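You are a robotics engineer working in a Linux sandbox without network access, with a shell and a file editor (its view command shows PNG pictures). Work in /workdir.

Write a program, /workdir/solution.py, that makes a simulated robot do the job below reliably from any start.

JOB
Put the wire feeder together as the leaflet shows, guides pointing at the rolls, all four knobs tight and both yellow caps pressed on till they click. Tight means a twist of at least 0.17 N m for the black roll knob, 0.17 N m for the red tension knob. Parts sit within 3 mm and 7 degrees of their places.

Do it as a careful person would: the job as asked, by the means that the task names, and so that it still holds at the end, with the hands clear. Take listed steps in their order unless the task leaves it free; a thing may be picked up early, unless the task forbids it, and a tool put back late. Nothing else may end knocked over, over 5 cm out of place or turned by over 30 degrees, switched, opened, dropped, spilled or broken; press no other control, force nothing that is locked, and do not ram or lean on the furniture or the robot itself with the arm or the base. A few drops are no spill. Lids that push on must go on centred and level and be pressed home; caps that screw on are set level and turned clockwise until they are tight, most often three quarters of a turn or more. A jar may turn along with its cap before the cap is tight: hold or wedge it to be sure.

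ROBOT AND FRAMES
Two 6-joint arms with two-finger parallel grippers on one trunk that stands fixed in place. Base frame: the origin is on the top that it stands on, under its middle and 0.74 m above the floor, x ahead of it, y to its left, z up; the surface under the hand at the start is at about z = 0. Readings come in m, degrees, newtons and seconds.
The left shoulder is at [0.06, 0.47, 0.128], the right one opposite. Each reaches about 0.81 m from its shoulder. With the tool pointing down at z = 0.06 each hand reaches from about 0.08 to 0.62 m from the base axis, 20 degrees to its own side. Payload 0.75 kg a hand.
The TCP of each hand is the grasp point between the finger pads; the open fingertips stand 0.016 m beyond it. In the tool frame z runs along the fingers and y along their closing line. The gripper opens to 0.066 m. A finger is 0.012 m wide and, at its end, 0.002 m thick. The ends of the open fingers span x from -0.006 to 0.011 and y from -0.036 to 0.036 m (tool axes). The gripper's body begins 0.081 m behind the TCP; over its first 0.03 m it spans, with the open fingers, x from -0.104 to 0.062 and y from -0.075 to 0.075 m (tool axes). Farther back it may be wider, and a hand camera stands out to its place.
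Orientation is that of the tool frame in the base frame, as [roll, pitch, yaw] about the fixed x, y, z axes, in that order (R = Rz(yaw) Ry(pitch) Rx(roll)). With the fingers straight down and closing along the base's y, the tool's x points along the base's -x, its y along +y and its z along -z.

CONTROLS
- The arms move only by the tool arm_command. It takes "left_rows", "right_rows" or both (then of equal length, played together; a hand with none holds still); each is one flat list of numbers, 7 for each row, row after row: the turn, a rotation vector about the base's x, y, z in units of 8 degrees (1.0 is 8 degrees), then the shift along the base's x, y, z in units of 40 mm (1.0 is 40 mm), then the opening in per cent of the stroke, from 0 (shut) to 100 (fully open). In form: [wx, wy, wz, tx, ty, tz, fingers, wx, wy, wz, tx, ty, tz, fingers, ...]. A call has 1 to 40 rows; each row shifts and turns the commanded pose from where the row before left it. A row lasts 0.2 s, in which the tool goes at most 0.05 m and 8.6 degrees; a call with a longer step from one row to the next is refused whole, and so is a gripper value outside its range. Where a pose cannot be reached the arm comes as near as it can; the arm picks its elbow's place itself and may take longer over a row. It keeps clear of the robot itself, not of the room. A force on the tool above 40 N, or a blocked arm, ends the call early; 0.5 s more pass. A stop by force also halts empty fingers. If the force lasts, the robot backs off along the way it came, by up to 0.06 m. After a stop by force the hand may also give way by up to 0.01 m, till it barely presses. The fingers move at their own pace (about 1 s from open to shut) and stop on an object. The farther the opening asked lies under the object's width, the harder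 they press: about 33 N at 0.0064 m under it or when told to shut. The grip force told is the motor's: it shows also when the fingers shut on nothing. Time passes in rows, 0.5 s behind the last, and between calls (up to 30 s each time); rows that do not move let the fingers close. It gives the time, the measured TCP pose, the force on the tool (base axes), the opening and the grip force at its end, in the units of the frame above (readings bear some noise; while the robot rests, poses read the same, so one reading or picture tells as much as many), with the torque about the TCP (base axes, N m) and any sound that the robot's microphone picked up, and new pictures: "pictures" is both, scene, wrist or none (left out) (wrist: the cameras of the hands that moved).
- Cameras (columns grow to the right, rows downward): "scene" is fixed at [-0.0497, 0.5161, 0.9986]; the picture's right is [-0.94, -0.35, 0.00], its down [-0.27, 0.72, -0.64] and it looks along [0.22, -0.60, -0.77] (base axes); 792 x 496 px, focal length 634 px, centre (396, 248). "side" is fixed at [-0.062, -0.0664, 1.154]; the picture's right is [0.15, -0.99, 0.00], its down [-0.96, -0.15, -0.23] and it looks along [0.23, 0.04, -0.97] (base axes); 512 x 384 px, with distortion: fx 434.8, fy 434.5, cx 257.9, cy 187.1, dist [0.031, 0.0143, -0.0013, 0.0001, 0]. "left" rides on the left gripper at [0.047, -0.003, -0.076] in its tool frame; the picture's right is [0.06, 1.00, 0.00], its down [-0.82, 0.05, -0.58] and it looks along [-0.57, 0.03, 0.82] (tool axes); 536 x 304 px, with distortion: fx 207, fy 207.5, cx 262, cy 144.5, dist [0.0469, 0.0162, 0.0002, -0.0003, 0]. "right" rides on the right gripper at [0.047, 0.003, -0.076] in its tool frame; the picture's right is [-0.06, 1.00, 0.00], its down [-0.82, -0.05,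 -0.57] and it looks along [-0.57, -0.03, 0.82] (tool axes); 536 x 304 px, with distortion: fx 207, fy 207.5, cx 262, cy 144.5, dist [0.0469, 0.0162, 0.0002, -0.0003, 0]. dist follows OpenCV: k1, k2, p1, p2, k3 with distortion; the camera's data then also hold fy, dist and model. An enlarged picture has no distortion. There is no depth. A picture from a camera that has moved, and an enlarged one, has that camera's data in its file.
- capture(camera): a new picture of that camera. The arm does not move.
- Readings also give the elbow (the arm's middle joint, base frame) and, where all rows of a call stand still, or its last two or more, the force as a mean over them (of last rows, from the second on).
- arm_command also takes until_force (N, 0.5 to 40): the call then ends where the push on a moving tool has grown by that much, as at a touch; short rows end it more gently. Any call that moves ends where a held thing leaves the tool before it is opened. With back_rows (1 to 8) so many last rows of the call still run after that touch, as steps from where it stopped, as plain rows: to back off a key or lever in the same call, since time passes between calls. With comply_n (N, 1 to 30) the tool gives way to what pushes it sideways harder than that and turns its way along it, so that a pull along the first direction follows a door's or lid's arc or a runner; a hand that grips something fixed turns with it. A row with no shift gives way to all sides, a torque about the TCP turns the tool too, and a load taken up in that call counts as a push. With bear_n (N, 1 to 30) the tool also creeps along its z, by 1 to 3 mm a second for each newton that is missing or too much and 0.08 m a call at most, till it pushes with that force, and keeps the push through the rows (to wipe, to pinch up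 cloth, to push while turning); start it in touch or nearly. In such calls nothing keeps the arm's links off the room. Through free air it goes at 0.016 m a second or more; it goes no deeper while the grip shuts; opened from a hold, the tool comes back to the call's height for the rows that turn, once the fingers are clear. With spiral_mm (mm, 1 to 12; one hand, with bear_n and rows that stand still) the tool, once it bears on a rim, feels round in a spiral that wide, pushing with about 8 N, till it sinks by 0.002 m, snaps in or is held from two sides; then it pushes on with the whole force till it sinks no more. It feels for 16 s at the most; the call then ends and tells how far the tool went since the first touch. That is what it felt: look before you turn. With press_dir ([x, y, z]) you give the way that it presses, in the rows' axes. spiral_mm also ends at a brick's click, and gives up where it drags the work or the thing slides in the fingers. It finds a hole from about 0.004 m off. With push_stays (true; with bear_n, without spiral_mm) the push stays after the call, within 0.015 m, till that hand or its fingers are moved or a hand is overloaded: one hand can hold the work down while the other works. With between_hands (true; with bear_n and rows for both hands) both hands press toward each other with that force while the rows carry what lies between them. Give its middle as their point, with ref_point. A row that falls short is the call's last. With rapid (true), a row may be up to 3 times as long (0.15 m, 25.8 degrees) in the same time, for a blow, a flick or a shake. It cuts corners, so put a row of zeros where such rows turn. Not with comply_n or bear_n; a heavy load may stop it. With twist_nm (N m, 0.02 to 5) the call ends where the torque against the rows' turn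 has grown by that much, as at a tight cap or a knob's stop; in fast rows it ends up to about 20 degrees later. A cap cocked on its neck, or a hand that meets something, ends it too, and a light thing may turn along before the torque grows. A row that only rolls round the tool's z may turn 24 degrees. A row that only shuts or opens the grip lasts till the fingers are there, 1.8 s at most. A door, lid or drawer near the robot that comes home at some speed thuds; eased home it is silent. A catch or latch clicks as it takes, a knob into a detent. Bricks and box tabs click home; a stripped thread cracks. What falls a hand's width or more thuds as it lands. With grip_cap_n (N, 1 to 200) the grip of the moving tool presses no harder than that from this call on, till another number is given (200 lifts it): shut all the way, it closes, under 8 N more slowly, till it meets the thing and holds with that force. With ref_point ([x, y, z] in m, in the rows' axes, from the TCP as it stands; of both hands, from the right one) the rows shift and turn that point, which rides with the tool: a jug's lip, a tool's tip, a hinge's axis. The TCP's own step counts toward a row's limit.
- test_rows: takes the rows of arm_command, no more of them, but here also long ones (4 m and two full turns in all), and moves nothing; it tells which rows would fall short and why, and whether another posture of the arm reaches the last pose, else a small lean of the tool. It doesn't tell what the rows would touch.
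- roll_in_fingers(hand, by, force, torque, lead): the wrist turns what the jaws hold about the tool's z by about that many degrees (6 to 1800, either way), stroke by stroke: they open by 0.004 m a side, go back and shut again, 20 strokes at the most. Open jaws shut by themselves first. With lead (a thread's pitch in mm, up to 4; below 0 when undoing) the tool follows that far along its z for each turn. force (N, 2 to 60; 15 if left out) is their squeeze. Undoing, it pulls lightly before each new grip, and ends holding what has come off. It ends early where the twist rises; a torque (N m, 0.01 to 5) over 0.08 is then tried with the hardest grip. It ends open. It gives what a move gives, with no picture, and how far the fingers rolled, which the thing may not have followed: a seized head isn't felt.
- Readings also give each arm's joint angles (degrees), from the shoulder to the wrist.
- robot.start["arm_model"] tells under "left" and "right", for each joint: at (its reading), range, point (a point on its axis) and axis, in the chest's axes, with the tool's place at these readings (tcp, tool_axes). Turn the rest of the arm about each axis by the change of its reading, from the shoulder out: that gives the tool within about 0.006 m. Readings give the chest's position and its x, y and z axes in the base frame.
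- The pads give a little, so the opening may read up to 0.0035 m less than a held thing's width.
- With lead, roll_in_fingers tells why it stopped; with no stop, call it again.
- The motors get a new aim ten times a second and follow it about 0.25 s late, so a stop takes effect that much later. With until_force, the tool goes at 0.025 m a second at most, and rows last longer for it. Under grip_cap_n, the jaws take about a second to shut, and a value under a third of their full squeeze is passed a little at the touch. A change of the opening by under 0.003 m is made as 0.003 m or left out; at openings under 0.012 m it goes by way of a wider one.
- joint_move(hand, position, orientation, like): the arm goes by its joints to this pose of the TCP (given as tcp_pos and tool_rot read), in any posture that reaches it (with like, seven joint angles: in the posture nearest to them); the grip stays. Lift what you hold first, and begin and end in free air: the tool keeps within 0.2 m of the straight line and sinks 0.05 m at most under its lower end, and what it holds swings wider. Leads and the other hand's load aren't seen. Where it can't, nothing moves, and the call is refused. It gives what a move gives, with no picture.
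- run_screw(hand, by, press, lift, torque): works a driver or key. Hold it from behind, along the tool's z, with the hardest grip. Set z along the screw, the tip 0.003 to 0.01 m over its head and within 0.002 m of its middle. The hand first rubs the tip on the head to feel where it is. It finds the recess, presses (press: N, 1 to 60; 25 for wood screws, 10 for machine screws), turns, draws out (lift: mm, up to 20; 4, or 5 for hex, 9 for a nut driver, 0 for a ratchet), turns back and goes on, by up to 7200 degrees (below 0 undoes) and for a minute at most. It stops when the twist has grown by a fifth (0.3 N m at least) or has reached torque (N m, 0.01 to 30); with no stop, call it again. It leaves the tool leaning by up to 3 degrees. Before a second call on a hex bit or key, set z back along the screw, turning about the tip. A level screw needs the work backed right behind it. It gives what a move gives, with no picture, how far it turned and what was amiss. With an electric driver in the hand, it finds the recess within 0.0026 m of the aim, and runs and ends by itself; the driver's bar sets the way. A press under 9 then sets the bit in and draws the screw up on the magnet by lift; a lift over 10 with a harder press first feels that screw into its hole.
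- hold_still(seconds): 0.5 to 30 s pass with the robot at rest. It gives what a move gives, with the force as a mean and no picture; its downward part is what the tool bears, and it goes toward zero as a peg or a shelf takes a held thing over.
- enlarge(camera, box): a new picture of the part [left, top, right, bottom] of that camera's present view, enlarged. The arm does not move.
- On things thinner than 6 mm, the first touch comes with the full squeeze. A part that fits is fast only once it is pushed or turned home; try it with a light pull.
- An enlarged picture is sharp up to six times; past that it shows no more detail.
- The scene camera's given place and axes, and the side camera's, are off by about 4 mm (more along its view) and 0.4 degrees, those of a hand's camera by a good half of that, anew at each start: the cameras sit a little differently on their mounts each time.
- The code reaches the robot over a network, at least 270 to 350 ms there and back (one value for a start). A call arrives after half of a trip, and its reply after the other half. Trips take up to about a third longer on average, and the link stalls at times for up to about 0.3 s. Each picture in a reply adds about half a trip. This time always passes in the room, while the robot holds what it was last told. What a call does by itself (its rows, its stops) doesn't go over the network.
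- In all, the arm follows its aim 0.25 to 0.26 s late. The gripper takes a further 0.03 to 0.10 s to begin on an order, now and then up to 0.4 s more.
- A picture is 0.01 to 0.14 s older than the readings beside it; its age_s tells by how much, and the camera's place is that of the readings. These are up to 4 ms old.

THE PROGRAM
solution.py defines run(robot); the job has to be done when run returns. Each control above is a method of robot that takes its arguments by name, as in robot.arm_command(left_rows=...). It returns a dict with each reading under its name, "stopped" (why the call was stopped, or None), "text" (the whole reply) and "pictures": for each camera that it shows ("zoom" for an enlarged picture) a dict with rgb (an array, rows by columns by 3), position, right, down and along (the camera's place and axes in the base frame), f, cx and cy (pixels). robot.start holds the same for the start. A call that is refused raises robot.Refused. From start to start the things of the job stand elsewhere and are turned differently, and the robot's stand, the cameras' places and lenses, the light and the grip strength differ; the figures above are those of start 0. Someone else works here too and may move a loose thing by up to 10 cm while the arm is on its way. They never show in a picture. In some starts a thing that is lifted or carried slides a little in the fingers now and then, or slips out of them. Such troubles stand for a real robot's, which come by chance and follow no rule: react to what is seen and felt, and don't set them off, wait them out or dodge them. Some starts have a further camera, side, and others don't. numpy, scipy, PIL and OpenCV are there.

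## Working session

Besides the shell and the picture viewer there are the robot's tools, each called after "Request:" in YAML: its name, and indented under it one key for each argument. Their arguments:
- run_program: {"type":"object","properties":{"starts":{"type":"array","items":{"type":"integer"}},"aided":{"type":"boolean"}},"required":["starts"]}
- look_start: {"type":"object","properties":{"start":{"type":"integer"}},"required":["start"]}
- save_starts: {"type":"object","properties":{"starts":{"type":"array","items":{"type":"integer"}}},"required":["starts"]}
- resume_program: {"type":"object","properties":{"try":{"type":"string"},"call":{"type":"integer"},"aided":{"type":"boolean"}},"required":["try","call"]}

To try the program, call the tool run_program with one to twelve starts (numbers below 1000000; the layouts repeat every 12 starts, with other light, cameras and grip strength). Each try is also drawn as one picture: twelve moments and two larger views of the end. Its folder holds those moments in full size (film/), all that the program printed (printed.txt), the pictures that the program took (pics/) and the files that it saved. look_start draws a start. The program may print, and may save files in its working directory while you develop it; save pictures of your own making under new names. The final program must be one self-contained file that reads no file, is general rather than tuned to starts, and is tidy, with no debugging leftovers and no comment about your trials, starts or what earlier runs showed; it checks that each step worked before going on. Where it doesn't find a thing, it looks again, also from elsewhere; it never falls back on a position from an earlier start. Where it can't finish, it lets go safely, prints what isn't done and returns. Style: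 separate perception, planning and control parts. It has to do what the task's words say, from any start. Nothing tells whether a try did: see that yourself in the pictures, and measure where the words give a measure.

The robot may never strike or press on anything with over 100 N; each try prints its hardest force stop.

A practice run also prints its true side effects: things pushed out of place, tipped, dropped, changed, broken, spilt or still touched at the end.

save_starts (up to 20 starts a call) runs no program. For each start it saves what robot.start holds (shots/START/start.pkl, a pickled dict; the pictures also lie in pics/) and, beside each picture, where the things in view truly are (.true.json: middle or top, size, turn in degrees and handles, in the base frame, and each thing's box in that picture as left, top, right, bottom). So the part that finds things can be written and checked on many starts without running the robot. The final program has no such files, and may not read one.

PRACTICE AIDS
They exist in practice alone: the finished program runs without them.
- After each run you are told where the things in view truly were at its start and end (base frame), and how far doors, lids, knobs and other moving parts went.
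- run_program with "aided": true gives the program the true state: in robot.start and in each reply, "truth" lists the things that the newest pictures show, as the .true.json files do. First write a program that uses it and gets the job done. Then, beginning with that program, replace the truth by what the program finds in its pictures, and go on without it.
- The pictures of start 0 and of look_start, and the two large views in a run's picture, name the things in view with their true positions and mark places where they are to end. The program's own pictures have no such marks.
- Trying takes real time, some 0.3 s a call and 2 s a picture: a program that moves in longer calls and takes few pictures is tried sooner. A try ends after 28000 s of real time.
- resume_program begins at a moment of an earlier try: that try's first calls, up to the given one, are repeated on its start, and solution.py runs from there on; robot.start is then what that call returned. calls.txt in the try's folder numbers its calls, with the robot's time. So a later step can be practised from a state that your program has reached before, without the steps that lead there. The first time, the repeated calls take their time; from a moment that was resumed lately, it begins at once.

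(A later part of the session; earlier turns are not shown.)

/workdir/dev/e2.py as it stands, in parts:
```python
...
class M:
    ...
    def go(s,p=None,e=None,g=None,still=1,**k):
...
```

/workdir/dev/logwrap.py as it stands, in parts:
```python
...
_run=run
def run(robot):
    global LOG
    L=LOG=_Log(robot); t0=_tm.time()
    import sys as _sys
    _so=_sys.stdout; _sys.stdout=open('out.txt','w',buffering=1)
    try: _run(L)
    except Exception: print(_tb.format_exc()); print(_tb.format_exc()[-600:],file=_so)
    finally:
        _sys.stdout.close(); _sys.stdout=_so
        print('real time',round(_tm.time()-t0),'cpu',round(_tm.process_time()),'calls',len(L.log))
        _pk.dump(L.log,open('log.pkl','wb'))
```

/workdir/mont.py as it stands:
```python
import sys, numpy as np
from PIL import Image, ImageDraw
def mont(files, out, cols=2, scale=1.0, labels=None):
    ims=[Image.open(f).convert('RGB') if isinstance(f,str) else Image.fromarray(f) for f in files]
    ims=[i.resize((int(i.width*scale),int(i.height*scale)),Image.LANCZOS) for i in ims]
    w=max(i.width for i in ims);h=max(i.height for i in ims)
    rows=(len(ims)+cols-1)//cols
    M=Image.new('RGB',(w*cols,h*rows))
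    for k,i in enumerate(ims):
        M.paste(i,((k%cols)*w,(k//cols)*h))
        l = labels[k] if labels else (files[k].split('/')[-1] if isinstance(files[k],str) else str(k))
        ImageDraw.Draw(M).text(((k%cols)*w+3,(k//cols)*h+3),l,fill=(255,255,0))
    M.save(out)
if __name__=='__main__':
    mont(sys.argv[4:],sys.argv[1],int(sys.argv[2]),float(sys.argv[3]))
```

```bash
cd /workdir; cat > dev/util.py <<'EOF'
import pickle, cv2, numpy as np, sys, glob
sys.path.insert(0,'/workdir')
from mont import mont
def load(run):
    return pickle.load(open(f'/workdir/runs/{run}/log.pkl','rb'))
def pic(p):
    q=dict(p); q['rgb']=cv2.imdecode(np.frombuffer(p['png'],np.uint8),1); return q
def shots(L,cams=('right','left','zoom')):
    out=[]
    for i,(n,kw,r) in enumerate(L):
        for c in r['pictures']:
            if c in cams: out.append((i,c,r))
    return out
np.set_printoptions(precision=2,suppress=True,linewidth=200)
EOF
python3 - <<'EOF'
import sys; sys.path.insert(0,'dev')
from util import *
L=load('004_start6')
S=shots(L,('right','zoom'))
sel=S[1:16]+S[-5:-2]
mont([pic(r['pictures'][c])['rgb'] for i,c,r in sel],'tmp/a.png',3,1,[str(i) for i,c,r in sel])
print([ (i,r.get('right_grip_width')) for i,c,r in S[-6:]])
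print(L[8][2].keys(), {k:v for k,v in L[8][2]['pictures']['zoom'].items() if k!='png'})
print(set(t['name'] for n,k,r in L for t in r.get('truth',[])))
EOF
```

```text
[(49, 0.0661), (50, 0.0399), (51, 0.0231), (52, 0.0129), (53, 0.0), (54, 0.0661)]
dict_keys(['stopped', 'text', '2.04 times; it has an f, cx and cy of its own', 'truth', 'pictures']) {'position': array([ 0.18, -0.19,  0.27]), 'right': array([ 0.06,  1.  , -0.02]), 'down': array([ 0.82, -0.04,  0.57]), 'along': array([ 0.57, -0.05, -0.82]), 'f': 423.0, 'cx': 267.8, 'cy': 289.0, 'age_s': 0.019}
{'white wire guide', 'blue wire guide', 'black roll knob', 'brass retaining cap', 'red tension knob', 'leaflet', 'pressure arm', 'burnt electrode', 'brass wire guide', 'drive roll', 'yellow pivot cap', 'copper nozzle'}
```

View /workdir/tmp/a.png

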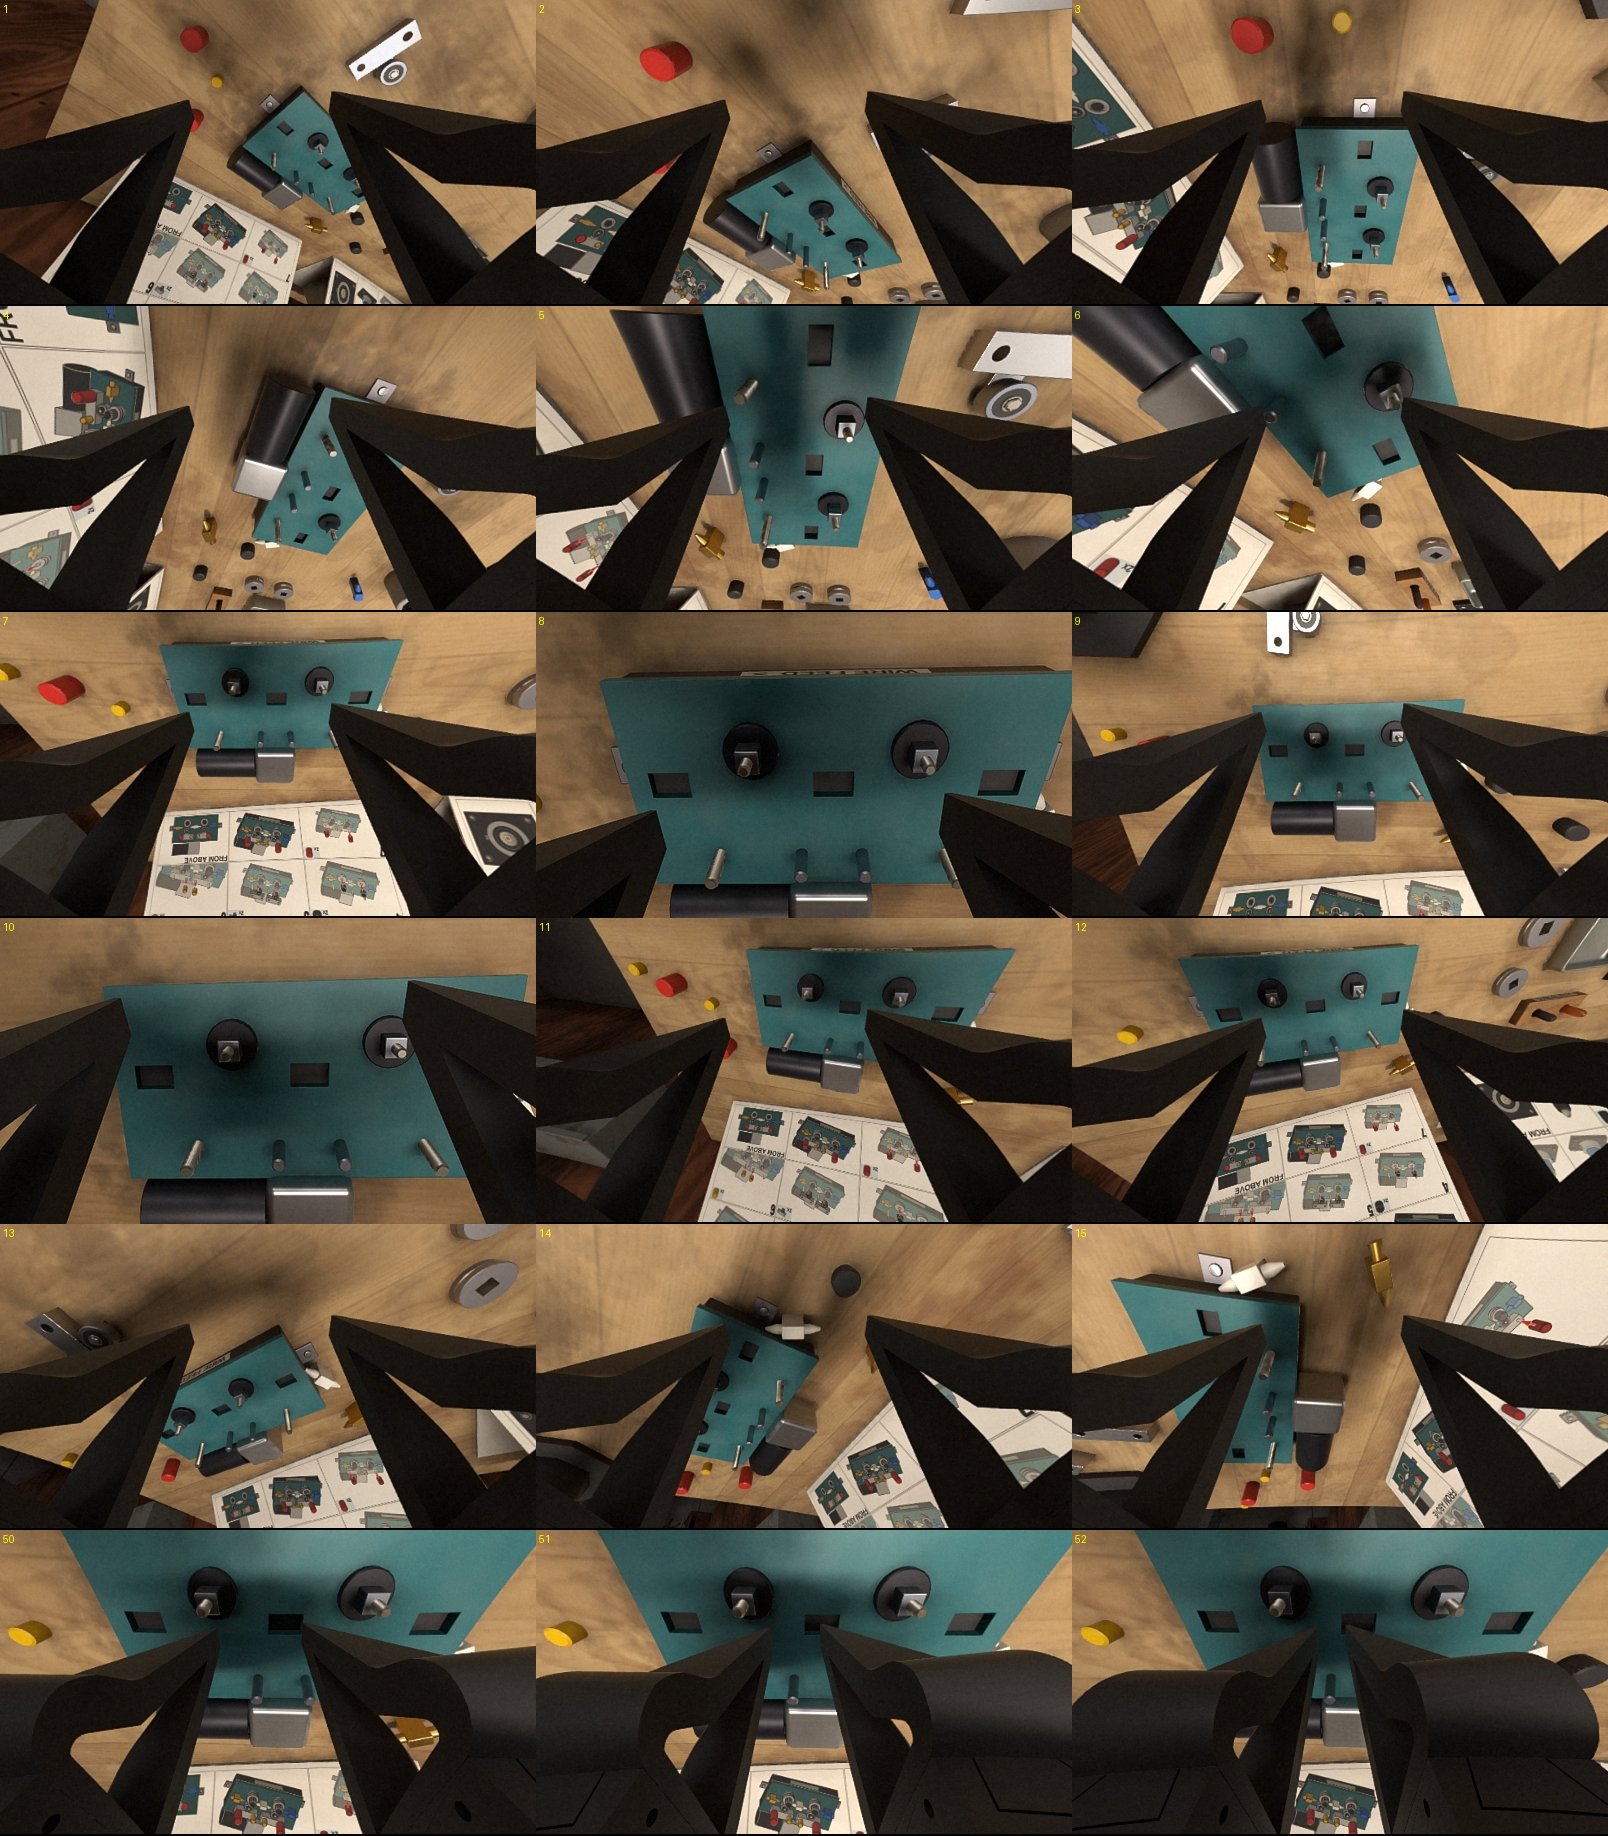

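```bash
cd /workdir; python3 - <<'EOF'
import json, numpy as np
np.set_printoptions(precision=1,suppress=True)
def cam(n): 
    c=json.load(open(f'runs/002_start0/pics/{n}_zoom.json')); return c
def bp(c,uv,z):
    d=np.array(c['along'])+np.array(c['right'])*(uv[0]-c['cx'])/c['f']+np.array(c['down'])*(uv[1]-c['cy'])/c['f']
    o=np.array(c['position']); return (o+d*(z-o[2])/d[2])*1000
c=cam('006'); z=0.026
C=np.array([bp(c,u,z) for u in [(390,66),(591,119),(437,451),(215,381)]]); print(C, np.linalg.norm(C-np.roll(C,1,0),axis=1))
m=C.mean(0); ex=(C[0]+C[1]-C[2]-C[3]); ex/=np.linalg.norm(ex); ey=np.cross([0,0,1],ex); R=np.c_[ex,ey,[0,0,1]]; print(m,np.degrees(np.arctan2(ex[1],ex[0])))
def L(u,zz=z): return (bp(c,u,zz)-m)@R
def H(u0,u1):
    p=L(u0); zs=np.arange(-0.01,0.08,0.0002); e=[np.linalg.norm((L(u1,q)-p)[:2]) for q in zs]; return zs[np.argmin(e)]*1000-z*1000
for n,us in dict(p1=[(480,107),(505,114),(493,143),(467,135)],p2=[(418,229),(444,236),(431,266),(404,259)],p3=[(351,361),(378,370),(363,402),(335,394)]).items(): print(n,[L(u)[:2] for u in us])
for n,(a,b) in dict(s1=[(396,132),(392,94)],pin1=[(359,199),(357,169)],pin2=[(332,250),(329,219)],s2=[(292,322),(288,285)],corner=[(215,381),(216,389)]).items(): print(n,L(a),H(a,b))
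print('disc',L((488,190),z+0.005),L((427,313),z+0.005), L((461,190),z+.005),L((515,192),z+.005),'shaft top',L((488,173),z+0.017),L((427,298),z+0.017),'tip',L((488,161),z+0.028),L((426,285),z+0.028))
print('foot',L((438,479),0),L((226,415),0))
print('gear',[L(u,0.05) for u in [(233,139),(326,166),(294,234),(196,204)]],L((203,255),0))
EOF
```

```text
[[ 348.7 -303.2   26. ]
 [ 223.3 -305.2   26. ]
 [ 221.1  -62.2   26. ]
 [ 347.2  -62.    26. ]] [241.2 125.4 243.  126.1]
[ 285.1 -183.1   26. ] -89.54734299548902
p1 [array([108.3,   1.1]), array([108.2, -14.5]), array([ 84.9, -15.9]), array([85.5,  0.4])]
p2 [array([11.4,  0.9]), array([ 11.7, -14.5]), array([-10.4, -15.5]), array([-10.9,   0.3])]
p3 [array([-84.3,   0.7]), array([-84.8, -15. ]), array([-106.3,  -15.4]), array([-106.7,    0.3])]
s1 [73.7 39.7  0. ] 32.60000000000017
pin1 [20.1 40.2 -0. ] 26.000000000000163
pin2 [-18.7  40.    0. ] 27.000000000000163
s2 [-71.4  40.6   0. ] 32.60000000000017
corner [-120.7   63.1    0. ] -7.199999999999925
disc [ 47.2 -27.2   5. ] [-44.4 -26.9   5. ] [ 42. -13.   5.] [ 51.  -41.9   5. ] shaft top [ 49.5 -26.6  17. ] [-43.3 -27.   17. ] tip [ 49. -27.  28.] [-43.  -26.8  28. ]
foot [-121.9  -62.9  -26. ] [-123.2   58.6  -26. ]
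gear [array([ 18.5, 114.5,  24. ]), array([18. , 57.6, 24. ]), array([-32.4,  54.6,  24. ]), array([-31.5, 113.6,  24. ])] [-28.7 117.  -26. ]
```

```bash
cd /workdir; mkdir -p src; cat > src/10_geometry.py <<'EOF'
# =============================================================================
# Geometry
# =============================================================================

MM = 0.001
DEG = np.pi / 180
X, Y, Z = np.eye(3)


def turn(vector):
    """Rotation matrix of a rotation vector."""
    return cv2.Rodrigues(np.asarray(vector, float))[0]


def turn_vector(matrix):
    return Rotation.from_matrix(matrix).as_rotvec()


def frame(position=(0, 0, 0), rotation=None):
    pose = np.eye(4)
    pose[:3, 3] = position
    if rotation is not None:
        pose[:3, :3] = rotation
    return pose


def upright(position, yaw=0.0):
    return frame(position, turn(Z * yaw))


def inverse(pose):
    return frame(-pose[:3, :3].T @ pose[:3, 3], pose[:3, :3].T)


def carry(pose, points):
    """Points of a frame, given in that frame's parent."""
    return np.asarray(points) @ pose[:3, :3].T + pose[:3, 3]


def shifted(pose, shift):
    return frame(pose[:3, 3] + shift, pose[:3, :3])


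def nudged(pose, step):
    """The pose turned about its own origin by step[:3] and shifted by step[3:], in its parent's axes."""
    return frame(pose[:3, 3] + step[3:], turn(step[:3]) @ pose[:3, :3])


def step_between(start, end):
    """The step for which nudged(start, step) is end."""
    return np.r_[turn_vector(end[:3, :3] @ start[:3, :3].T), end[:3, 3] - start[:3, 3]]


def heading(vector):
    return np.arctan2(vector[1], vector[0])


def wrapped(angle, period=2 * np.pi):
    return (angle + period / 2) % period - period / 2


def unit(vectors):
    return vectors / np.maximum(np.linalg.norm(vectors, axis=-1, keepdims=True), 1e-12)


def tilt_of(pose):
    return np.arccos(np.clip(pose[2, 2], -1, 1))


def line_samples(start, end, spacing):
    """Points along a straight edge, and its direction at each."""
    count = max(2, int(round(np.linalg.norm(end - start) / spacing)))
    along = (np.arange(count)[:, None] + 0.5) / count
    return start + along * (end - start), np.tile(unit(end - start), (count, 1))


class Solid:
    """A rigid shape built from boxes and turned pieces; the building methods take millimetres.

    It keeps its edges as sample points (with direction and the normals of the two faces that
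    meet there) and its volume as convex pieces (sets of planes), which hide edges behind them.
    """

    SIDES = 12

    def __init__(self, spacing=2.0):
        self.spacing = spacing * MM
        self.creases = np.zeros((0, 4, 3))
        self.cones = []
        self.planes = np.zeros((0, self.SIDES + 2, 4))
        self.corners = []
        self.balls = np.zeros((0, 4))

    def _add_creases(self, points, directions, normals_a, normals_b):
        rows = np.stack(np.broadcast_arrays(points, directions, normals_a, normals_b), axis=1)
        self.creases = np.concatenate([self.creases, rows])

    def _add_piece(self, normals, corners):
        planes = np.c_[normals, (normals @ corners.T).max(axis=1)]
        self.planes = np.concatenate([self.planes, np.resize(planes, (1,) + self.planes.shape[1:])])
        self.corners.append(corners)
        middle = corners.mean(axis=0)
        self.balls = np.vstack([self.balls, np.r_[middle, np.linalg.norm(corners - middle, axis=1).max()]])

    def box(self, low, high, yaw=0.0, edges=True):
        middle, half = (np.add(high, low) * MM / 2), (np.subtract(high, low) * MM / 2)
        axes = turn(Z * yaw).T
        signs = np.array(list(itertools.product((-1, 1), repeat=3)))
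        self._add_piece(np.r_[axes, -axes], middle + (signs * half) @ axes)
        for i, sign_j, sign_k in itertools.product(range(3), (-1, 1), (-1, 1)) if edges else ():
            j, k = (i + 1) % 3, (i + 2) % 3
            centre = middle + sign_j * half[j] * axes[j] + sign_k * half[k] * axes[k]
            samples = line_samples(centre - half[i] * axes[i], centre + half[i] * axes[i], self.spacing)
            self._add_creases(*samples, sign_j * axes[j], sign_k * axes[k])
        return self

    def turned(self, origin, axis, profile, edges=True, soft=()):
        """A body of revolution; the profile lists (height, radius), soft the rims that show no edge."""
        origin, profile = np.array(origin) * MM, np.array(profile) * MM
        across = unit(np.cross(axis, Y if abs(axis[1]) < 0.9 else X))

        def spokes(count):
            angles = (np.arange(count)[:, None] + 0.5) * 2 * np.pi / count
            return np.cos(angles) * across + np.sin(angles) * np.cross(axis, across)

        slopes = [np.array([-1.0, 0.0])]
        for (h0, r0), (h1, r1) in zip(profile, profile[1:]):
            slopes.append(unit(np.array([r0 - r1, h1 - h0])))
            if h1 > h0:
                ring = spokes(self.SIDES)
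                corners = np.r_[origin + h0 * axis + r0 * ring, origin + h1 * axis + r1 * ring]
                self._add_piece(np.r_[slopes[-1][0] * axis + slopes[-1][1] * ring, [axis, -axis]], corners)
                self.planes[-1, :self.SIDES, 3] -= 0.035 * max(r0, r1) * slopes[-1][1]
                if edges and h1 - h0 > 2 * MM:
                    self.cones.append((origin + h0 * axis, origin + h1 * axis, r0, r1))
        slopes.append(np.array([1.0, 0.0]))
        for i, (height, radius) in enumerate(profile if edges else ()):
            if i not in soft:
                ring = spokes(max(8, int(2 * np.pi * radius / self.spacing)))
                normals = [s[0] * axis + s[1] * ring for s in slopes[i:i + 2]]
                self._add_creases(origin + height * axis + radius * ring, np.cross(axis, ring), *normals)
        return self

    def round_mark(self, middle, radius, normal=Z):
        """The rim of a round hole or patch in a level face."""
        count = max(10, int(2 * np.pi * radius * MM / self.spacing))
        angles = np.arange(count)[:, None] * 2 * np.pi / count
        ring = np.cos(angles) * X + np.sin(angles) * Y
        self._add_creases((middle + radius * ring) * MM, np.cross(Z, ring), normal, normal)
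        return self

    def square_mark(self, middle, length, width, normal=Z):
        """The rim of a rectangular hole in a level face."""
        corners = (middle + np.array([(1, 1, 0), (-1, 1, 0), (-1, -1, 0), (1, -1, 0)]) * (length / 2, width / 2, 0)) * MM
        for start, end in zip(corners, np.roll(corners, 1, axis=0)):
            self._add_creases(*line_samples(start, end, min(self.spacing, 2 * MM)), normal, normal)
        return self

    def edges_from(self, eye):
        """Points and directions of the edges that face an eye, and which of them are outlines."""
        points, directions, normals_a, normals_b = self.creases.transpose(1, 0, 2)
        sight = unit(eye - points)
        facing_a, facing_b = (sight * normals_a).sum(axis=1), (sight * normals_b).sum(axis=1)
        least = np.minimum(facing_a, facing_b)
        keep = (np.maximum(facing_a, facing_b) > 0.05) & ((least < 0) | (least > 0.12))
        found = [(points[keep], directions[keep], least[keep] < 0)]
        for foot, head, r0, r1 in self.cones:
            length = np.linalg.norm(head - foot)
            axis = (head - foot) / length
            height = (eye - foot) @ axis
            aside = eye - foot - height * axis
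            cosine = (r0 + (r1 - r0) * height / length) / max(np.linalg.norm(aside), 1e-9)
            if abs(cosine) < 0.97:
                toward = unit(aside)
                sideways = np.sqrt(1 - cosine ** 2) * np.cross(axis, toward)
                for spoke in (cosine * toward + sideways, cosine * toward - sideways):
                    limb = line_samples(foot + r0 * spoke, head + r1 * spoke, self.spacing)
                    found.append((*limb, np.ones(len(limb[0]), bool)))
        points, directions, outline = (np.concatenate(column) for column in zip(*found))
        seen = ~self.hides(eye, points, -0.15 * MM)
        return points[seen], directions[seen], outline[seen]

    def hides(self, eye, points, margin):
        """Which points lie, seen from the eye, in or behind this solid grown by a margin."""
        rays = points - eye
        to_balls = self.balls[:, :3] - eye
        miss = (to_balls ** 2).sum(axis=1) - (unit(rays) @ to_balls.T) ** 2
        ray, piece = np.nonzero(miss < (self.balls[:, 3] + 2 * abs(margin)) ** 2)
        room = (self.planes[..., 3] + margin - self.planes[..., :3] @ eye)[piece]
        rate = np.einsum('nkj,nj->nk', self.planes[piece, :, :3], rays[ray])
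        rate[np.abs(rate) < 1e-12] = 1e-12
        enter = np.where(rate < 0, room / rate, 0.0).max(axis=1, initial=0.0)
        leave = np.where(rate > 0, room / rate, 1.0).min(axis=1, initial=1.0)
        hidden = np.zeros(len(points), bool)
        hidden[ray[enter < leave]] = True
        return hidden

    def clearance(self, points):
        """About how far each point lies outside the solid (below zero: inside)."""
        beyond = points @ self.planes[..., :3].reshape(-1, 3).T - self.planes[..., 3].ravel()
        return beyond.reshape(len(points), len(self.planes), -1).max(axis=2).min(axis=1)
EOF
cat > src/00_head.py <<'EOF'
"""Assembles the wire feeder."""

import itertools
from dataclasses import dataclass, field

import cv2
import numpy as np
from scipy.spatial.transform import Rotation
EOF
cat > src/30_fit.py <<'EOF'
# =============================================================================
# Perception: pictures, and fitting shapes to their edges
# =============================================================================

class View:
    """One picture with its camera model. `pose` is the camera's place in the base frame."""

    def __init__(self, picture):
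        self.rgb = np.ascontiguousarray(picture['rgb'], np.uint8)
        self.image = cv2.GaussianBlur(self.rgb.astype(np.float32), (0, 0), 0.6)
        self.focal = np.array([picture['f'], picture.get('fy', picture['f'])], float)
        self.centre = np.array([picture['cx'], picture['cy']], float) - 0.5
        self.distortion = np.array(picture.get('dist', np.zeros(5)), float)
        axes = np.column_stack([picture[name] for name in ('right', 'down', 'along')])
        left, _, right = np.linalg.svd(axes)
        self.pose = frame(picture['position'], left @ right)
        self.size = np.array(self.rgb.shape[1::-1])
        self.free = np.ones(self.rgb.shape[:2], bool)

    def pixels(self, points):
        """Pixel places of points given in the camera's frame."""
        depth = np.maximum(points[:, 2], 1e-3)
        x, y = np.clip(points[:, 0] / depth, -3, 3), np.clip(points[:, 1] / depth, -3, 3)
        k1, k2, p1, p2, k3 = self.distortion
        r2 = x * x + y * y
        gain = 1 + r2 * (k1 + r2 * (k2 + r2 * k3))
        bent = np.stack([x * gain + 2 * p1 * x * y + p2 * (r2 + 2 * x * x),
                         y * gain + p1 * (r2 + 2 * y * y) + 2 * p2 * x * y], axis=1)
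        return bent * self.focal + self.centre

    def pixels_of_base(self, points):
        return self.pixels(carry(inverse(self.pose), np.atleast_2d(points)))

    def on_level(self, pixels, height):
        """Where the sight lines through pixels meet a level plane, in the base frame."""
        matrix = np.array([[self.focal[0], 0, self.centre[0]], [0, self.focal[1], self.centre[1]], [0, 0, 1]])
        flat = cv2.undistortPoints(np.reshape(pixels, (-1, 1, 2)).astype(float), matrix, self.distortion)[:, 0]
        rays = np.c_[flat, np.ones(len(flat))] @ self.pose[:3, :3].T
        return self.pose[:3, 3] + rays * ((height - self.pose[2, 3]) / np.minimum(rays[:, 2:], -1e-3))

    def shows(self, pixels, border=2):
        """Which pixel places lie in the picture and aren't covered by the fingers."""
        inside = ((pixels >= border) & (pixels <= self.size - 1 - border)).all(axis=1)
        column, row = np.round(pixels[inside]).astype(int).T
        inside[inside] = self.free[row, column]
        return inside

    def sample(self, pixels):
        pixels = pixels.astype(np.float32)
        return cv2.remap(self.image, pixels[..., 0], pixels[..., 1], cv2.INTER_LINEAR, borderMode=cv2.BORDER_REPLICATE)


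@dataclass
class Fit:
    """A shape's pose in a camera's frame, with how firmly the picture fixes it."""
    pose: np.ndarray
    information: np.ndarray
    support: float
    count: int


class EdgeSet:
    """The visible edge points of a solid at a pose in a view's camera frame."""

    def __init__(self, view, solid, pose, screens=()):
        points, directions, outline = solid.edges_from(inverse(pose)[:3, 3])
        in_camera = carry(pose, points)
        seen = view.shows(view.pixels(in_camera)) & (in_camera[:, 2] > 0.02)
        for other, other_pose, margin in screens:
            back = inverse(other_pose)
            seen[seen] = ~other.hides(back[:3, 3], carry(back, in_camera[seen]), margin)
        self.view, self.points, self.directions, self.outline = view, points[seen], directions[seen], outline[seen]

    def __len__(self):
        return len(self.points)

    def project(self, pose):
        """Pixel places of the points, and the edges' normals in the picture."""
        pixels = self.view.pixels(carry(pose, self.points))
        along = unit(self.view.pixels(carry(pose, self.points + 1e-4 * self.directions)) - pixels)
        return pixels, along[:, ::-1] * (1, -1)

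    def slopes(self, pose, pixels, normals):
        """How each point moves along its normal (pixels) with a small step of the pose."""
        in_camera = carry(pose, self.points)
        by_shift = np.stack([((self.view.pixels(in_camera + 1e-5 * axis) - pixels) * normals).sum(axis=1)
                             for axis in (X, Y, Z)], axis=1) / 1e-5
        return np.c_[np.cross(in_camera - pose[:3, 3], by_shift), by_shift]

    def candidates(self, pixels, normals, reach):
        """Colour edges found along each normal: their offsets (pixels) and strengths (0 to 1)."""
        offsets = np.arange(-reach - 1.5, reach + 1.6, 0.5)
        line = pixels[:, None] + offsets[:, None] * normals[:, None]
        aside = (normals[:, ::-1] * (1, -1))[:, None]
        colour = sum(self.view.sample(line + k * aside) for k in (-1.2, 0, 1.2)) / 3
        jump = np.linalg.norm(colour[:, 3:] - colour[:, :-3], axis=2)
        level = colour[:, 2:-3].mean(axis=2)
        before, peak, after = jump[:, :-2], jump[:, 1:-1], jump[:, 2:]
        places = offsets[2:-3] + 0.25 + 0.25 * np.clip((before - after) / np.minimum(before - 2 * peak + after, -1e-6), -1, 1)
        contrast = (peak / (4.0 + 0.07 * level)) ** 2
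        return places, np.where((peak > before) & (peak >= after), contrast / (1 + contrast), 0.0) ** 2


def match_edges(places, strengths, expected, spread):
    """Softly pairs edge points with the candidates near them: gives offsets to go, and weights."""
    misses = places - expected[:, None]
    odds = strengths * np.exp(-0.5 * (misses / spread) ** 2)
    total = odds.sum(axis=1) + 1e-9
    return (odds * misses).sum(axis=1) / total, total / (total + 0.15)


def refine_pose(view, solid, pose, covariance, reach=5.0, screens=(), prior=None):
    """Moves a solid (pose in the camera's frame) until its edges lie on the picture's edges.

    The covariance is that of a step (see `nudged`) away from the prior pose; reach is how
    many pixels the edges may be off at first.
    """
    prior = pose if prior is None else prior
    stiffness = np.linalg.inv(covariance)
    for reach, spreads in ((reach, np.geomspace(reach / 2, 1.0, 5)), (3.0, (1.0, 0.8, 0.7, 0.6))):
        edges = EdgeSet(view, solid, pose, screens)
        if len(edges) < 10:
            return Fit(pose, np.zeros((6, 6)), 0.0, len(edges))
        pixels, normals = edges.project(pose)
        places, strengths = edges.candidates(pixels, normals, reach)
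        slopes = edges.slopes(pose, pixels, normals)
        from_prior, step = step_between(prior, pose), np.zeros(6)
        for spread in np.repeat(spreads, 2):
            misses, weights = match_edges(places, strengths, slopes @ step, spread)
            pull = slopes.T * (weights / (1.5 * spread) ** 2)
            information = pull @ slopes
            step += np.linalg.solve(information + stiffness, pull @ misses - stiffness @ (from_prior + step))
        pose = nudged(pose, step)
    near = strengths * np.exp(-0.5 * ((places - (slopes @ step)[:, None]) / 0.8) ** 2)
    return Fit(pose, information, float(near.max(axis=1).mean()), len(edges))
EOF
cat > dev/build.py <<'EOF'
import glob,sys
def source(upto='zz'):
    return '\n\n'.join(open(f).read().rstrip()+'\n' for f in sorted(glob.glob('/workdir/src/*.py')) if f.split('/')[-1][:2]<=upto)
if __name__=='__main__':
    s=source()
    open('/workdir/dev/feeder.py','w').write(s)
    if len(sys.argv)>1:
        if sys.argv[1]!='final':
            s=s.replace("import itertools\n","import os as _os\n_os.environ['OPENBLAS_NUM_THREADS']='1'\nimport itertools\n",1)
            for f in sys.argv[1:]:
                if f!='dev': s+='\n\n'+open(f).read()
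            s+=open('/workdir/dev/logwrap.py').read()
        open('/workdir/solution.py','w').write(s)
EOF
python3 dev/build.py
cat >> dev/util.py <<'EOF'
def overlay(view,items,scale=2,crop=None,gain=1.0):
    import feeder as F
    im=np.clip(view.rgb*float(gain),0,255).astype(np.uint8)
    im=cv2.resize(im,None,fx=scale,fy=scale,interpolation=cv2.INTER_CUBIC)
    for it in items:
        solid,pose=it[:2]; col=it[2] if len(it)>2 else (255,0,255)
        e=F.EdgeSet(view,solid,pose,it[3] if len(it)>3 else ())
        if len(e)==0: continue
        px,n=e.project(pose)
        for p in (px+0.5)*scale-0.5: cv2.circle(im,(int(round(p[0]*16)),int(round(p[1]*16))),12,col,-1,cv2.LINE_AA,4)
    if crop is not None:
        l,t,r,b=[int(c*scale) for c in crop]; im=im[max(t,0):b,max(l,0):r]
    return im
EOF
cat > dev/plate0.py <<'EOF'
from util import *
from feeder import *
P0=dict(L=120,y0=-62,y1=62,th=6,px=96,py=-7.5,pl=22,pw=16,sx=46,sy=-27.5,dr=15,dh=5,sq=6,sh=17,tr=3,tht=28,ix=19.5,iy=40,ir=4,ih=26,ox=72.5,orr=4,oh=32)
def plate(p,spacing=3.0):
    g=type('P',(),p)
    s=Solid(spacing).box((-g.L,g.y0,-g.th),(g.L,g.y1,0))
    for x in (-g.px,0,g.px): s.square_mark((x,g.py,0),g.pl,g.pw)
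    for k in (-1,1):
        s.turned((k*g.sx,g.sy,0),Z,[(0,g.dr),(g.dh,g.dr)])
        s.box((k*g.sx-g.sq,g.sy-g.sq,g.dh),(k*g.sx+g.sq,g.sy+g.sq,g.sh))
        s.turned((k*g.sx,g.sy,0),Z,[(g.sh,g.tr),(g.tht,g.tr)])
        s.turned((k*g.ix,g.iy,0),Z,[(0,g.ir),(g.ih,g.ir)])
        s.turned((k*g.ox,g.iy,0),Z,[(0,g.orr),(g.oh,g.orr)])
    s.box((-32,62,-26),(19,116,24),edges=False).turned((19,88,-2),X,[(0,23),(80,23)],edges=False)
    return s
def teal(view):
    im=view.image; r,g,b=im[...,0],im[...,1],im[...,2]
    return ((np.minimum(g,b*1.15)-r)/(g+8)>0.22)
def acquire(view,solid,T,screens=()):
    m=teal(view).astype(np.float32); im=view.image
    wood=((im[...,0]-im[...,2])/(im[...,0]+8)>0.25)&(im[...,0]>50)
    sc=m-wood
    t=np.zeros(m.shape,np.float32)
    C=np.array([(-.12,-.062,0),(.12,-.062,0),(.12,.062,0),(-.12,.062,0)]); pts=np.concatenate([np.linspace(a,b,10) for a,b in zip(C,np.roll(C,-1,0))])
    def score(T):
        t[:]=0; cv2.fillPoly(t,[np.round(view.pixels(carry(T,pts))*8).astype(np.int32)],1,shift=3); return (t*sc).sum()
    best=score(T)
    for st in (8,4,2,1):
        for it in range(8):
            imp=False
            for k in range(6):
                for sg in (-1,1):
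                    d=np.zeros(6); d[k]=sg*st*(0.3*DEG if k<3 else MM)
                    T2=nudged(T,d); s2=score(T2)
                    if s2>best+5: best,T,imp=s2,T2,True
            if not imp: break
    return T
def fingermask(view):
    im=cv2.GaussianBlur(view.image,(0,0),1.5); dark=((im.max(2)<55)&~teal(view)).astype(np.uint8)
    dark=cv2.morphologyEx(dark,cv2.MORPH_OPEN,np.ones((5,5)))
    n,lab=cv2.connectedComponents(dark); ids=set(lab[-1,:])|set(lab[150:,0])|set(lab[150:,-1]); ids.discard(0)
    view.free=cv2.dilate(np.isin(lab,list(ids)).astype(np.uint8),np.ones((11,11)))==0
COV=np.diag([(4*DEG)**2]*3+[(20*MM)**2]*3)
if __name__=='__main__':
    S=plate(P0); out={}
    for run in ('004_start0','004_start2','004_start6'):
        L=load(run)
        v=View(pic(L[0][2]['pictures']['scene'])); W=upright((0.285,-0.183,0.026),-90*DEG)
        ys,xs=np.nonzero(teal(v)); q=v.on_level(np.c_[xs,ys],0.026); q=q[np.linalg.norm(q-W[:3,3],axis=1)<0.16]
        (cx,cy),(w,h),a=cv2.minAreaRect((q[:,:2]*1000).astype(np.float32)); print(run,cx,cy,w,h,a)
        W=upright((cx*MM,cy*MM,0.026),-90*DEG+wrapped(a*DEG,np.pi/2))
        ims=[];res=[]
        for i,c,r in shots(L,('right','zoom')):
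            v=View(pic(r['pictures'][c])); fingermask(v)
            T=acquire(v,S,inverse(v.pose)@W)
            f=refine_pose(v,S,T,COV,8); f=refine_pose(v,S,f.pose,COV,4)
            d=step_between(v.pose,W@inverse(f.pose))
            if run[-1]=='6' and i<20: print(i,c,round(f.support,2),f.count,d[:3]/DEG,d[3:]/MM)
            res.append((i,c,f.pose,f.support))
            if i in (5,8,10,19): ims.append(overlay(v,[(S,f.pose)],1.5))
        out[run]=(W,res)
    pickle.dump(out,open('/workdir/tmp/plate0.pkl','wb'))
    mont(ims,'/workdir/tmp/a.png',2)
EOF
cd dev; time python3 plate0.py
```

```text
004_start0 287.7286682128906 -180.8391876220703 131.1475830078125 240.90000915527344 0.6717361807823181
004_start2 284.0848083496094 -182.0518798828125 135.1333465576172 243.51646423339844 0.0032394658774137497
004_start6 291.1224365234375 -179.50376892089844 132.78932189941406 240.9894561767578 0.02519802562892437
0 right 0.77 466 [-1.29 -1.29  0.67] [ 22.43 -14.96  -9.57]
1 right 0.74 517 [-1.09 -2.71  2.1 ] [ 16.95 -11.67  -9.16]
2 right 0.7 770 [-0.64 -3.27  3.  ] [ 17.02  -8.18 -13.5 ]
3 right 0.72 583 [-1.71 -3.1   2.84] [13.17 -7.67 -8.4 ]
4 right 0.71 504 [-2.2  -3.48  2.37] [11.75 -4.61 -3.49]
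5 right 0.66 562 [-0.77 -3.81  2.99] [11.2  -4.82 -9.28]
6 right 0.4 299 [ 3.28 -4.48  0.97] [  5.82  -7.67 -22.83]
7 right 0.6 660 [-0.11 -1.92  2.45] [17.75 -5.63 -9.16]
8 zoom 0.53 638 [-0.47 -3.57  2.35] [ 10.06  -4.07 -10.86]
9 right 0.64 519 [-1.48 -3.12  1.69] [ 11.4   -1.51 -15.11]
10 zoom 0.6 511 [-1.5  -4.82  1.79] [  4.08  -1.54 -16.88]
11 right 0.57 656 [-0.3  -2.14  2.24] [15.7  -2.82 -9.51]
12 right 0.64 628 [-0.51 -3.11  2.35] [ 13.59  -6.16 -10.17]
13 right 0.65 642 [-0.19 -2.9   1.96] [ 10.13   1.9  -13.66]
14 right 0.72 420 [-0.82 -2.59  1.62] [ 11.52   0.72 -15.25]
15 right 0.73 314 [-1.19 -3.62  2.15] [  7.92   0.39 -13.  ]
16 right 0.59 429 [-1.56 -3.84  3.35] [  5.73   0.32 -13.38]
17 right 0.28 387 [-1.76  1.85  0.56] [ 29.1    1.75 -11.57]
18 right 0.39 355 [ 0.01 -0.44  3.1 ] [15.9  -8.95 -4.43]
19 right 0.65 408 [-0.63 -3.54  3.26] [  9.76  -5.5  -12.26]
real	0m12.247s
user	0m12.151s
sys	0m0.203s
```

View /workdir/tmp/a.png

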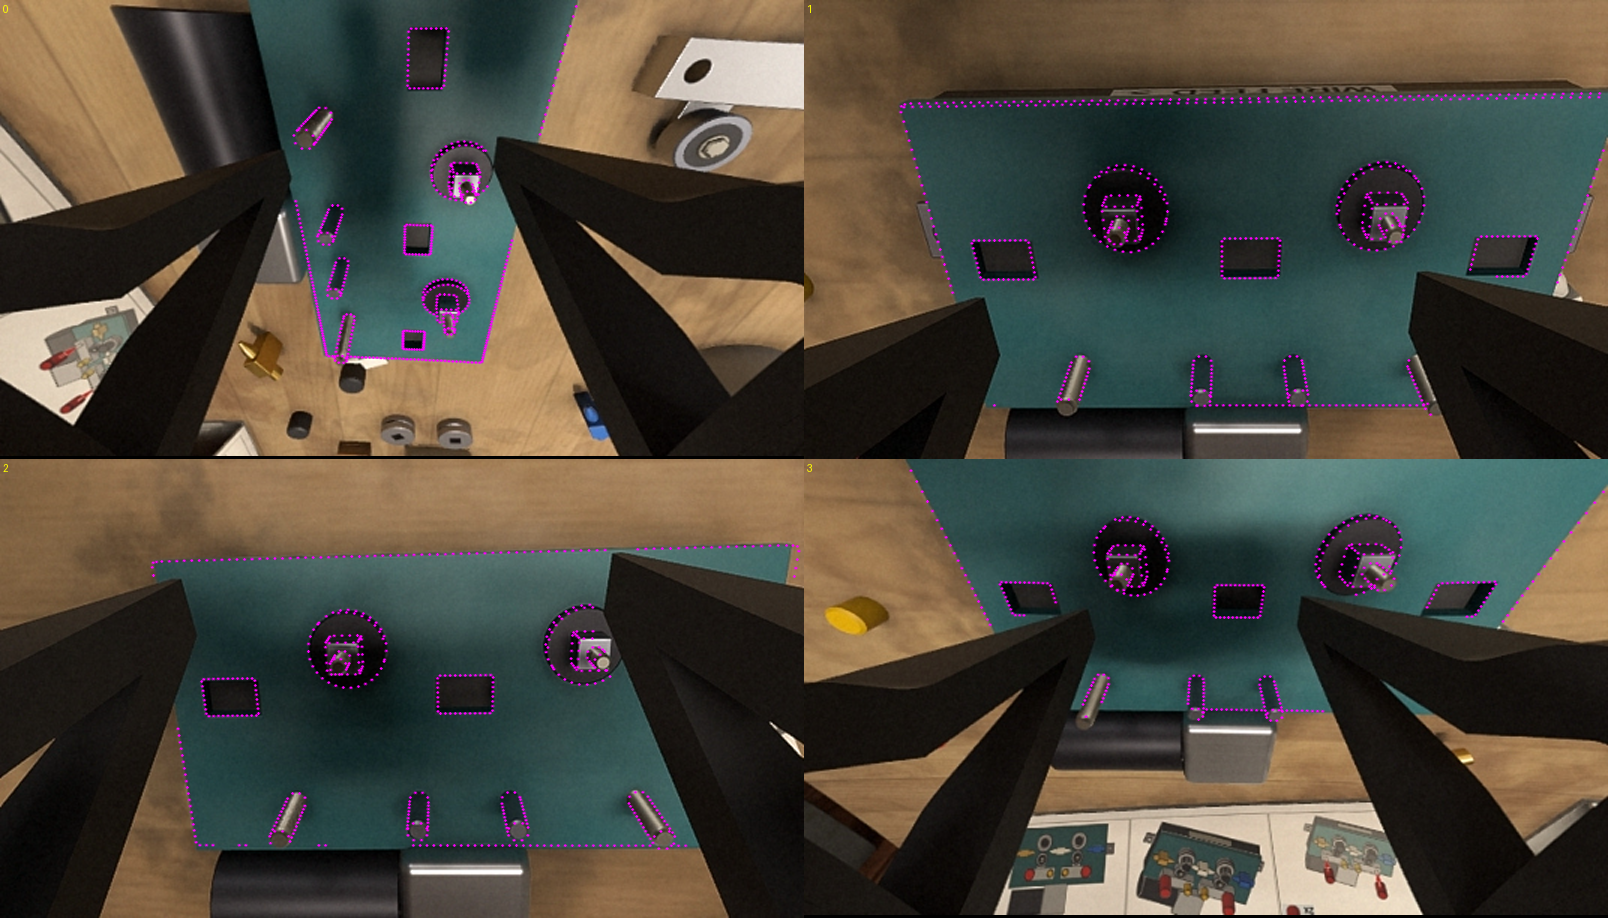

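```bash
cd /workdir; python3 - <<'EOF'
s=open('dev/e2.py').read()
open('dev/mover.py','w').write(s[:s.index('def run(')])
EOF
cat > dev/e3.py <<'EOF'
def zoom(robot,cam,P,half):
    c=robot.start['pictures'][cam]; d=np.array(P)-c['position']; z=d@c['along']
    u=c['cx']+c['f']*(d@c['right'])/z; v=c['cy']+c['f']*(d@c['down'])/z
    H,W=c['rgb'].shape[:2]
    h=max(half*c['f']/z,H/12); 
    try: robot.enlarge(camera=cam,box=[int(max(0,u-h)),int(max(0,v-h)),int(min(W,u+h)),int(min(H,v+h))])
    except robot.Refused as e: print(e)
def run(robot):
    m=M(robot)
    m.go([0.25,-0.2,0.15],[0,0,180])
    zoom(robot,'scene',[0.25,-0.2,0.2],0.12)
    m.go(e=[0,0,260],g=35,still=3)
    zoom(robot,'scene',[0.25,-0.2,0.2],0.12)
    m.go([0.3,-0.5,0.3],[0,0,180],g=100)
    m.go([0.2,-0.68,0.3],[0,0,125])
    r=robot.capture(camera='scene'); robot.capture(camera='side')
    for cam in ('scene','side'):
        zoom(robot,cam,[0.285,-0.18,0.03],0.14)
        for y in (-0.12,-0.24): zoom(robot,cam,[0.285,y,0.03],0.05)
    for t in r['truth']:
        if t['centre'][1]<0.2 and t['name']!='leaflet': zoom(robot,'scene',t['centre'],0.03)
EOF
cat dev/mover.py dev/e3.py dev/logwrap.py > solution.py
```

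```text
(no output)
```

Request:
run_program:
  starts: [1,3,10]
  aided: true

```text
start 1: the program ran to its end; ended at 24 s after 27 calls; force stops 0; side effects: none; picture: runs/005_start1/film.png
truly, at the start (base frame, m): blue wire guide middle [0.08, -0.061, 0.015], turned 1.0 degrees; white wire guide middle [0.309, 0.022, 0.015], turned -101.0 degrees; brass wire guide middle [0.347, 0.017, 0.015], turned -88.0 degrees; drive roll middle [0.157, -0.014, 0.007], turned -99.0 degrees; pressure arm middle [0.132, -0.308, 0.012], turned -6.0 degrees; drive roll middle [0.239, 0.11, 0.007], turned 79.0 degrees; pressure arm middle [0.438, -0.312, 0.012], turned 144.0 degrees; black roll knob middle [0.388, -0.065, 0.009], turned 113.0 degrees; red tension knob middle [0.034, -0.335, 0.016], turned -101.0 degrees; yellow pivot cap middle [0.323, -0.344, 0.008], turned 55.0 degrees; black roll knob middle [0.461, -0.014, 0.009], turned 34.0 degrees; red tension knob middle [0.198, -0.469, 0.016], turned -54.0 degrees; yellow pivot cap middle [0.314, -0.46, 0.008], turned 92.0 degrees; brass retaining cap middle [0.31, 0.49, 0.016], turned -90.0 degrees; copper nozzle middle [0.22, 0.49, 0.023], turned -90.0 degrees; leaflet middle [0.559, 0.34, 0.133], turned -90.0 degrees
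truly, at the end (base frame, m): blue wire guide middle [0.08, -0.061, 0.015], turned 1.0 degrees; white wire guide middle [0.309, 0.022, 0.015], turned -101.0 degrees; brass wire guide middle [0.347, 0.017, 0.015], turned -88.0 degrees; drive roll middle [0.157, -0.014, 0.007], turned -99.0 degrees; pressure arm middle [0.132, -0.308, 0.012], turned -6.0 degrees; drive roll middle [0.239, 0.11, 0.007], turned 79.0 degrees; pressure arm middle [0.438, -0.312, 0.012], turned 144.0 degrees; black roll knob middle [0.388, -0.065, 0.009], turned 113.0 degrees; red tension knob middle [0.034, -0.335, 0.016], turned -101.0 degrees; yellow pivot cap middle [0.323, -0.344, 0.008], turned 55.0 degrees; black roll knob middle [0.461, -0.014, 0.009], turned 34.0 degrees; red tension knob middle [0.198, -0.469, 0.016], turned -54.0 degrees; yellow pivot cap middle [0.314, -0.46, 0.008], turned 92.0 degrees; brass retaining cap middle [0.31, 0.49, 0.016], turned -90.0 degrees; copper nozzle middle [0.22, 0.49, 0.023], turned -90.0 degrees; leaflet middle [0.559, 0.34, 0.133], turned -90.0 degrees
real time 51 cpu 1 calls 28

start 3: the program ran to its end; ended at 23 s after 27 calls; force stops 0; side effects: none; picture: runs/005_start3/film.png
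truly, at the start (base frame, m): blue wire guide middle [0.15, -0.065, 0.015], turned 15.0 degrees; white wire guide middle [0.251, 0.048, 0.015], turned -100.0 degrees; brass wire guide middle [0.369, 0.003, 0.015], turned -121.0 degrees; drive roll middle [0.102, 0.084, 0.007], turned 4.0 degrees; pressure arm middle [0.245, -0.41, 0.012], turned -176.0 degrees; drive roll middle [0.194, 0.096, 0.007], turned 62.0 degrees; pressure arm middle [0.438, -0.095, 0.012], turned 12.0 degrees; black roll knob middle [0.329, 0.067, 0.009], turned -37.0 degrees; red tension knob middle [0.089, -0.243, 0.016], turned 154.0 degrees; yellow pivot cap middle [0.483, -0.301, 0.008], turned -74.0 degrees; black roll knob middle [0.447, 0.082, 0.009], turned 11.0 degrees; red tension knob middle [0.432, -0.286, 0.016], turned 38.0 degrees; yellow pivot cap middle [0.34, -0.334, 0.008], turned 131.0 degrees; brass retaining cap middle [0.31, 0.49, 0.016], turned -90.0 degrees; leaflet middle [0.559, 0.34, 0.133], turned -90.0 degrees; copper nozzle middle [0.22, 0.49, 0.023], turned -90.0 degrees
truly, at the end (base frame, m): blue wire guide middle [0.15, -0.065, 0.015], turned 15.0 degrees; white wire guide middle [0.251, 0.048, 0.015], turned -100.0 degrees; brass wire guide middle [0.369, 0.003, 0.015], turned -121.0 degrees; drive roll middle [0.102, 0.084, 0.007], turned 4.0 degrees; pressure arm middle [0.245, -0.41, 0.012], turned -176.0 degrees; drive roll middle [0.194, 0.096, 0.007], turned 62.0 degrees; pressure arm middle [0.438, -0.095, 0.012], turned 12.0 degrees; black roll knob middle [0.329, 0.067, 0.009], turned -37.0 degrees; red tension knob middle [0.089, -0.243, 0.016], turned 154.0 degrees; yellow pivot cap middle [0.483, -0.301, 0.008], turned -74.0 degrees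; black roll knob middle [0.447, 0.082, 0.009], turned 11.0 degrees; red tension knob middle [0.432, -0.286, 0.016], turned 38.0 degrees; yellow pivot cap middle [0.34, -0.334, 0.008], turned 131.0 degrees; brass retaining cap middle [0.31, 0.49, 0.016], turned -90.0 degrees; leaflet middle [0.559, 0.34, 0.133], turned -90.0 degrees; copper nozzle middle [0.22, 0.49, 0.023], turned -90.0 degrees
real time 52 cpu 1 calls 28

start 10: the program ran to its end; ended at 22 s after 27 calls; force stops 0; side effects: none; picture: runs/005_start10/film.png
truly, at the start (base frame, m): blue wire guide middle [0.306, 0.015, 0.015], turned -107.0 degrees; white wire guide middle [0.241, 0.036, 0.015], turned -85.0 degrees; brass wire guide middle [0.444, -0.04, 0.015], turned -50.0 degrees; drive roll middle [0.1, -0.017, 0.007], turned 23.0 degrees; pressure arm middle [0.178, -0.267, 0.012], turned 94.0 degrees; drive roll middle [0.11, 0.055, 0.007], turned 72.0 degrees; pressure arm middle [0.536, -0.403, 0.012], turned 133.0 degrees; black roll knob middle [0.386, -0.042, 0.009], turned -148.0 degrees; red tension knob middle [0.199, -0.427, 0.016], turned -81.0 degrees; yellow pivot cap middle [0.359, -0.35, 0.008], turned -85.0 degrees; black roll knob middle [0.473, 0.028, 0.009], turned -63.0 degrees; red tension knob middle [0.35, -0.418, 0.016], turned 137.0 degrees; yellow pivot cap middle [0.421, -0.391, 0.008], turned 19.0 degrees; brass retaining cap middle [0.31, 0.49, 0.016], turned -90.0 degrees; leaflet middle [0.559, 0.34, 0.133], turned -90.0 degrees; copper nozzle middle [0.22, 0.49, 0.023], turned -90.0 degrees
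truly, at the end (base frame, m): blue wire guide middle [0.306, 0.015, 0.015], turned -107.0 degrees; white wire guide middle [0.241, 0.036, 0.015], turned -85.0 degrees; brass wire guide middle [0.444, -0.04, 0.015], turned -50.0 degrees; drive roll middle [0.1, -0.017, 0.007], turned 23.0 degrees; pressure arm middle [0.178, -0.267, 0.012], turned 94.0 degrees; drive roll middle [0.11, 0.055, 0.007], turned 72.0 degrees; pressure arm middle [0.536, -0.403, 0.012], turned 133.0 degrees; black roll knob middle [0.386, -0.042, 0.009], turned -148.0 degrees; red tension knob middle [0.199, -0.427, 0.016], turned -81.0 degrees; yellow pivot cap middle [0.359, -0.35, 0.008], turned -85.0 degrees; black roll knob middle [0.473, 0.028, 0.009], turned -63.0 degrees; red tension knob middle [0.35, -0.418, 0.016], turned 137.0 degrees; yellow pivot cap middle [0.421, -0.391, 0.008], turned 19.0 degrees; brass retaining cap middle [0.31, 0.49, 0.016], turned -90.0 degrees; leaflet middle [0.559, 0.34, 0.133], turned -90.0 degrees; copper nozzle middle [0.22, 0.49, 0.023], turned -90.0 degrees
real time 49 cpu 1 calls 28
```

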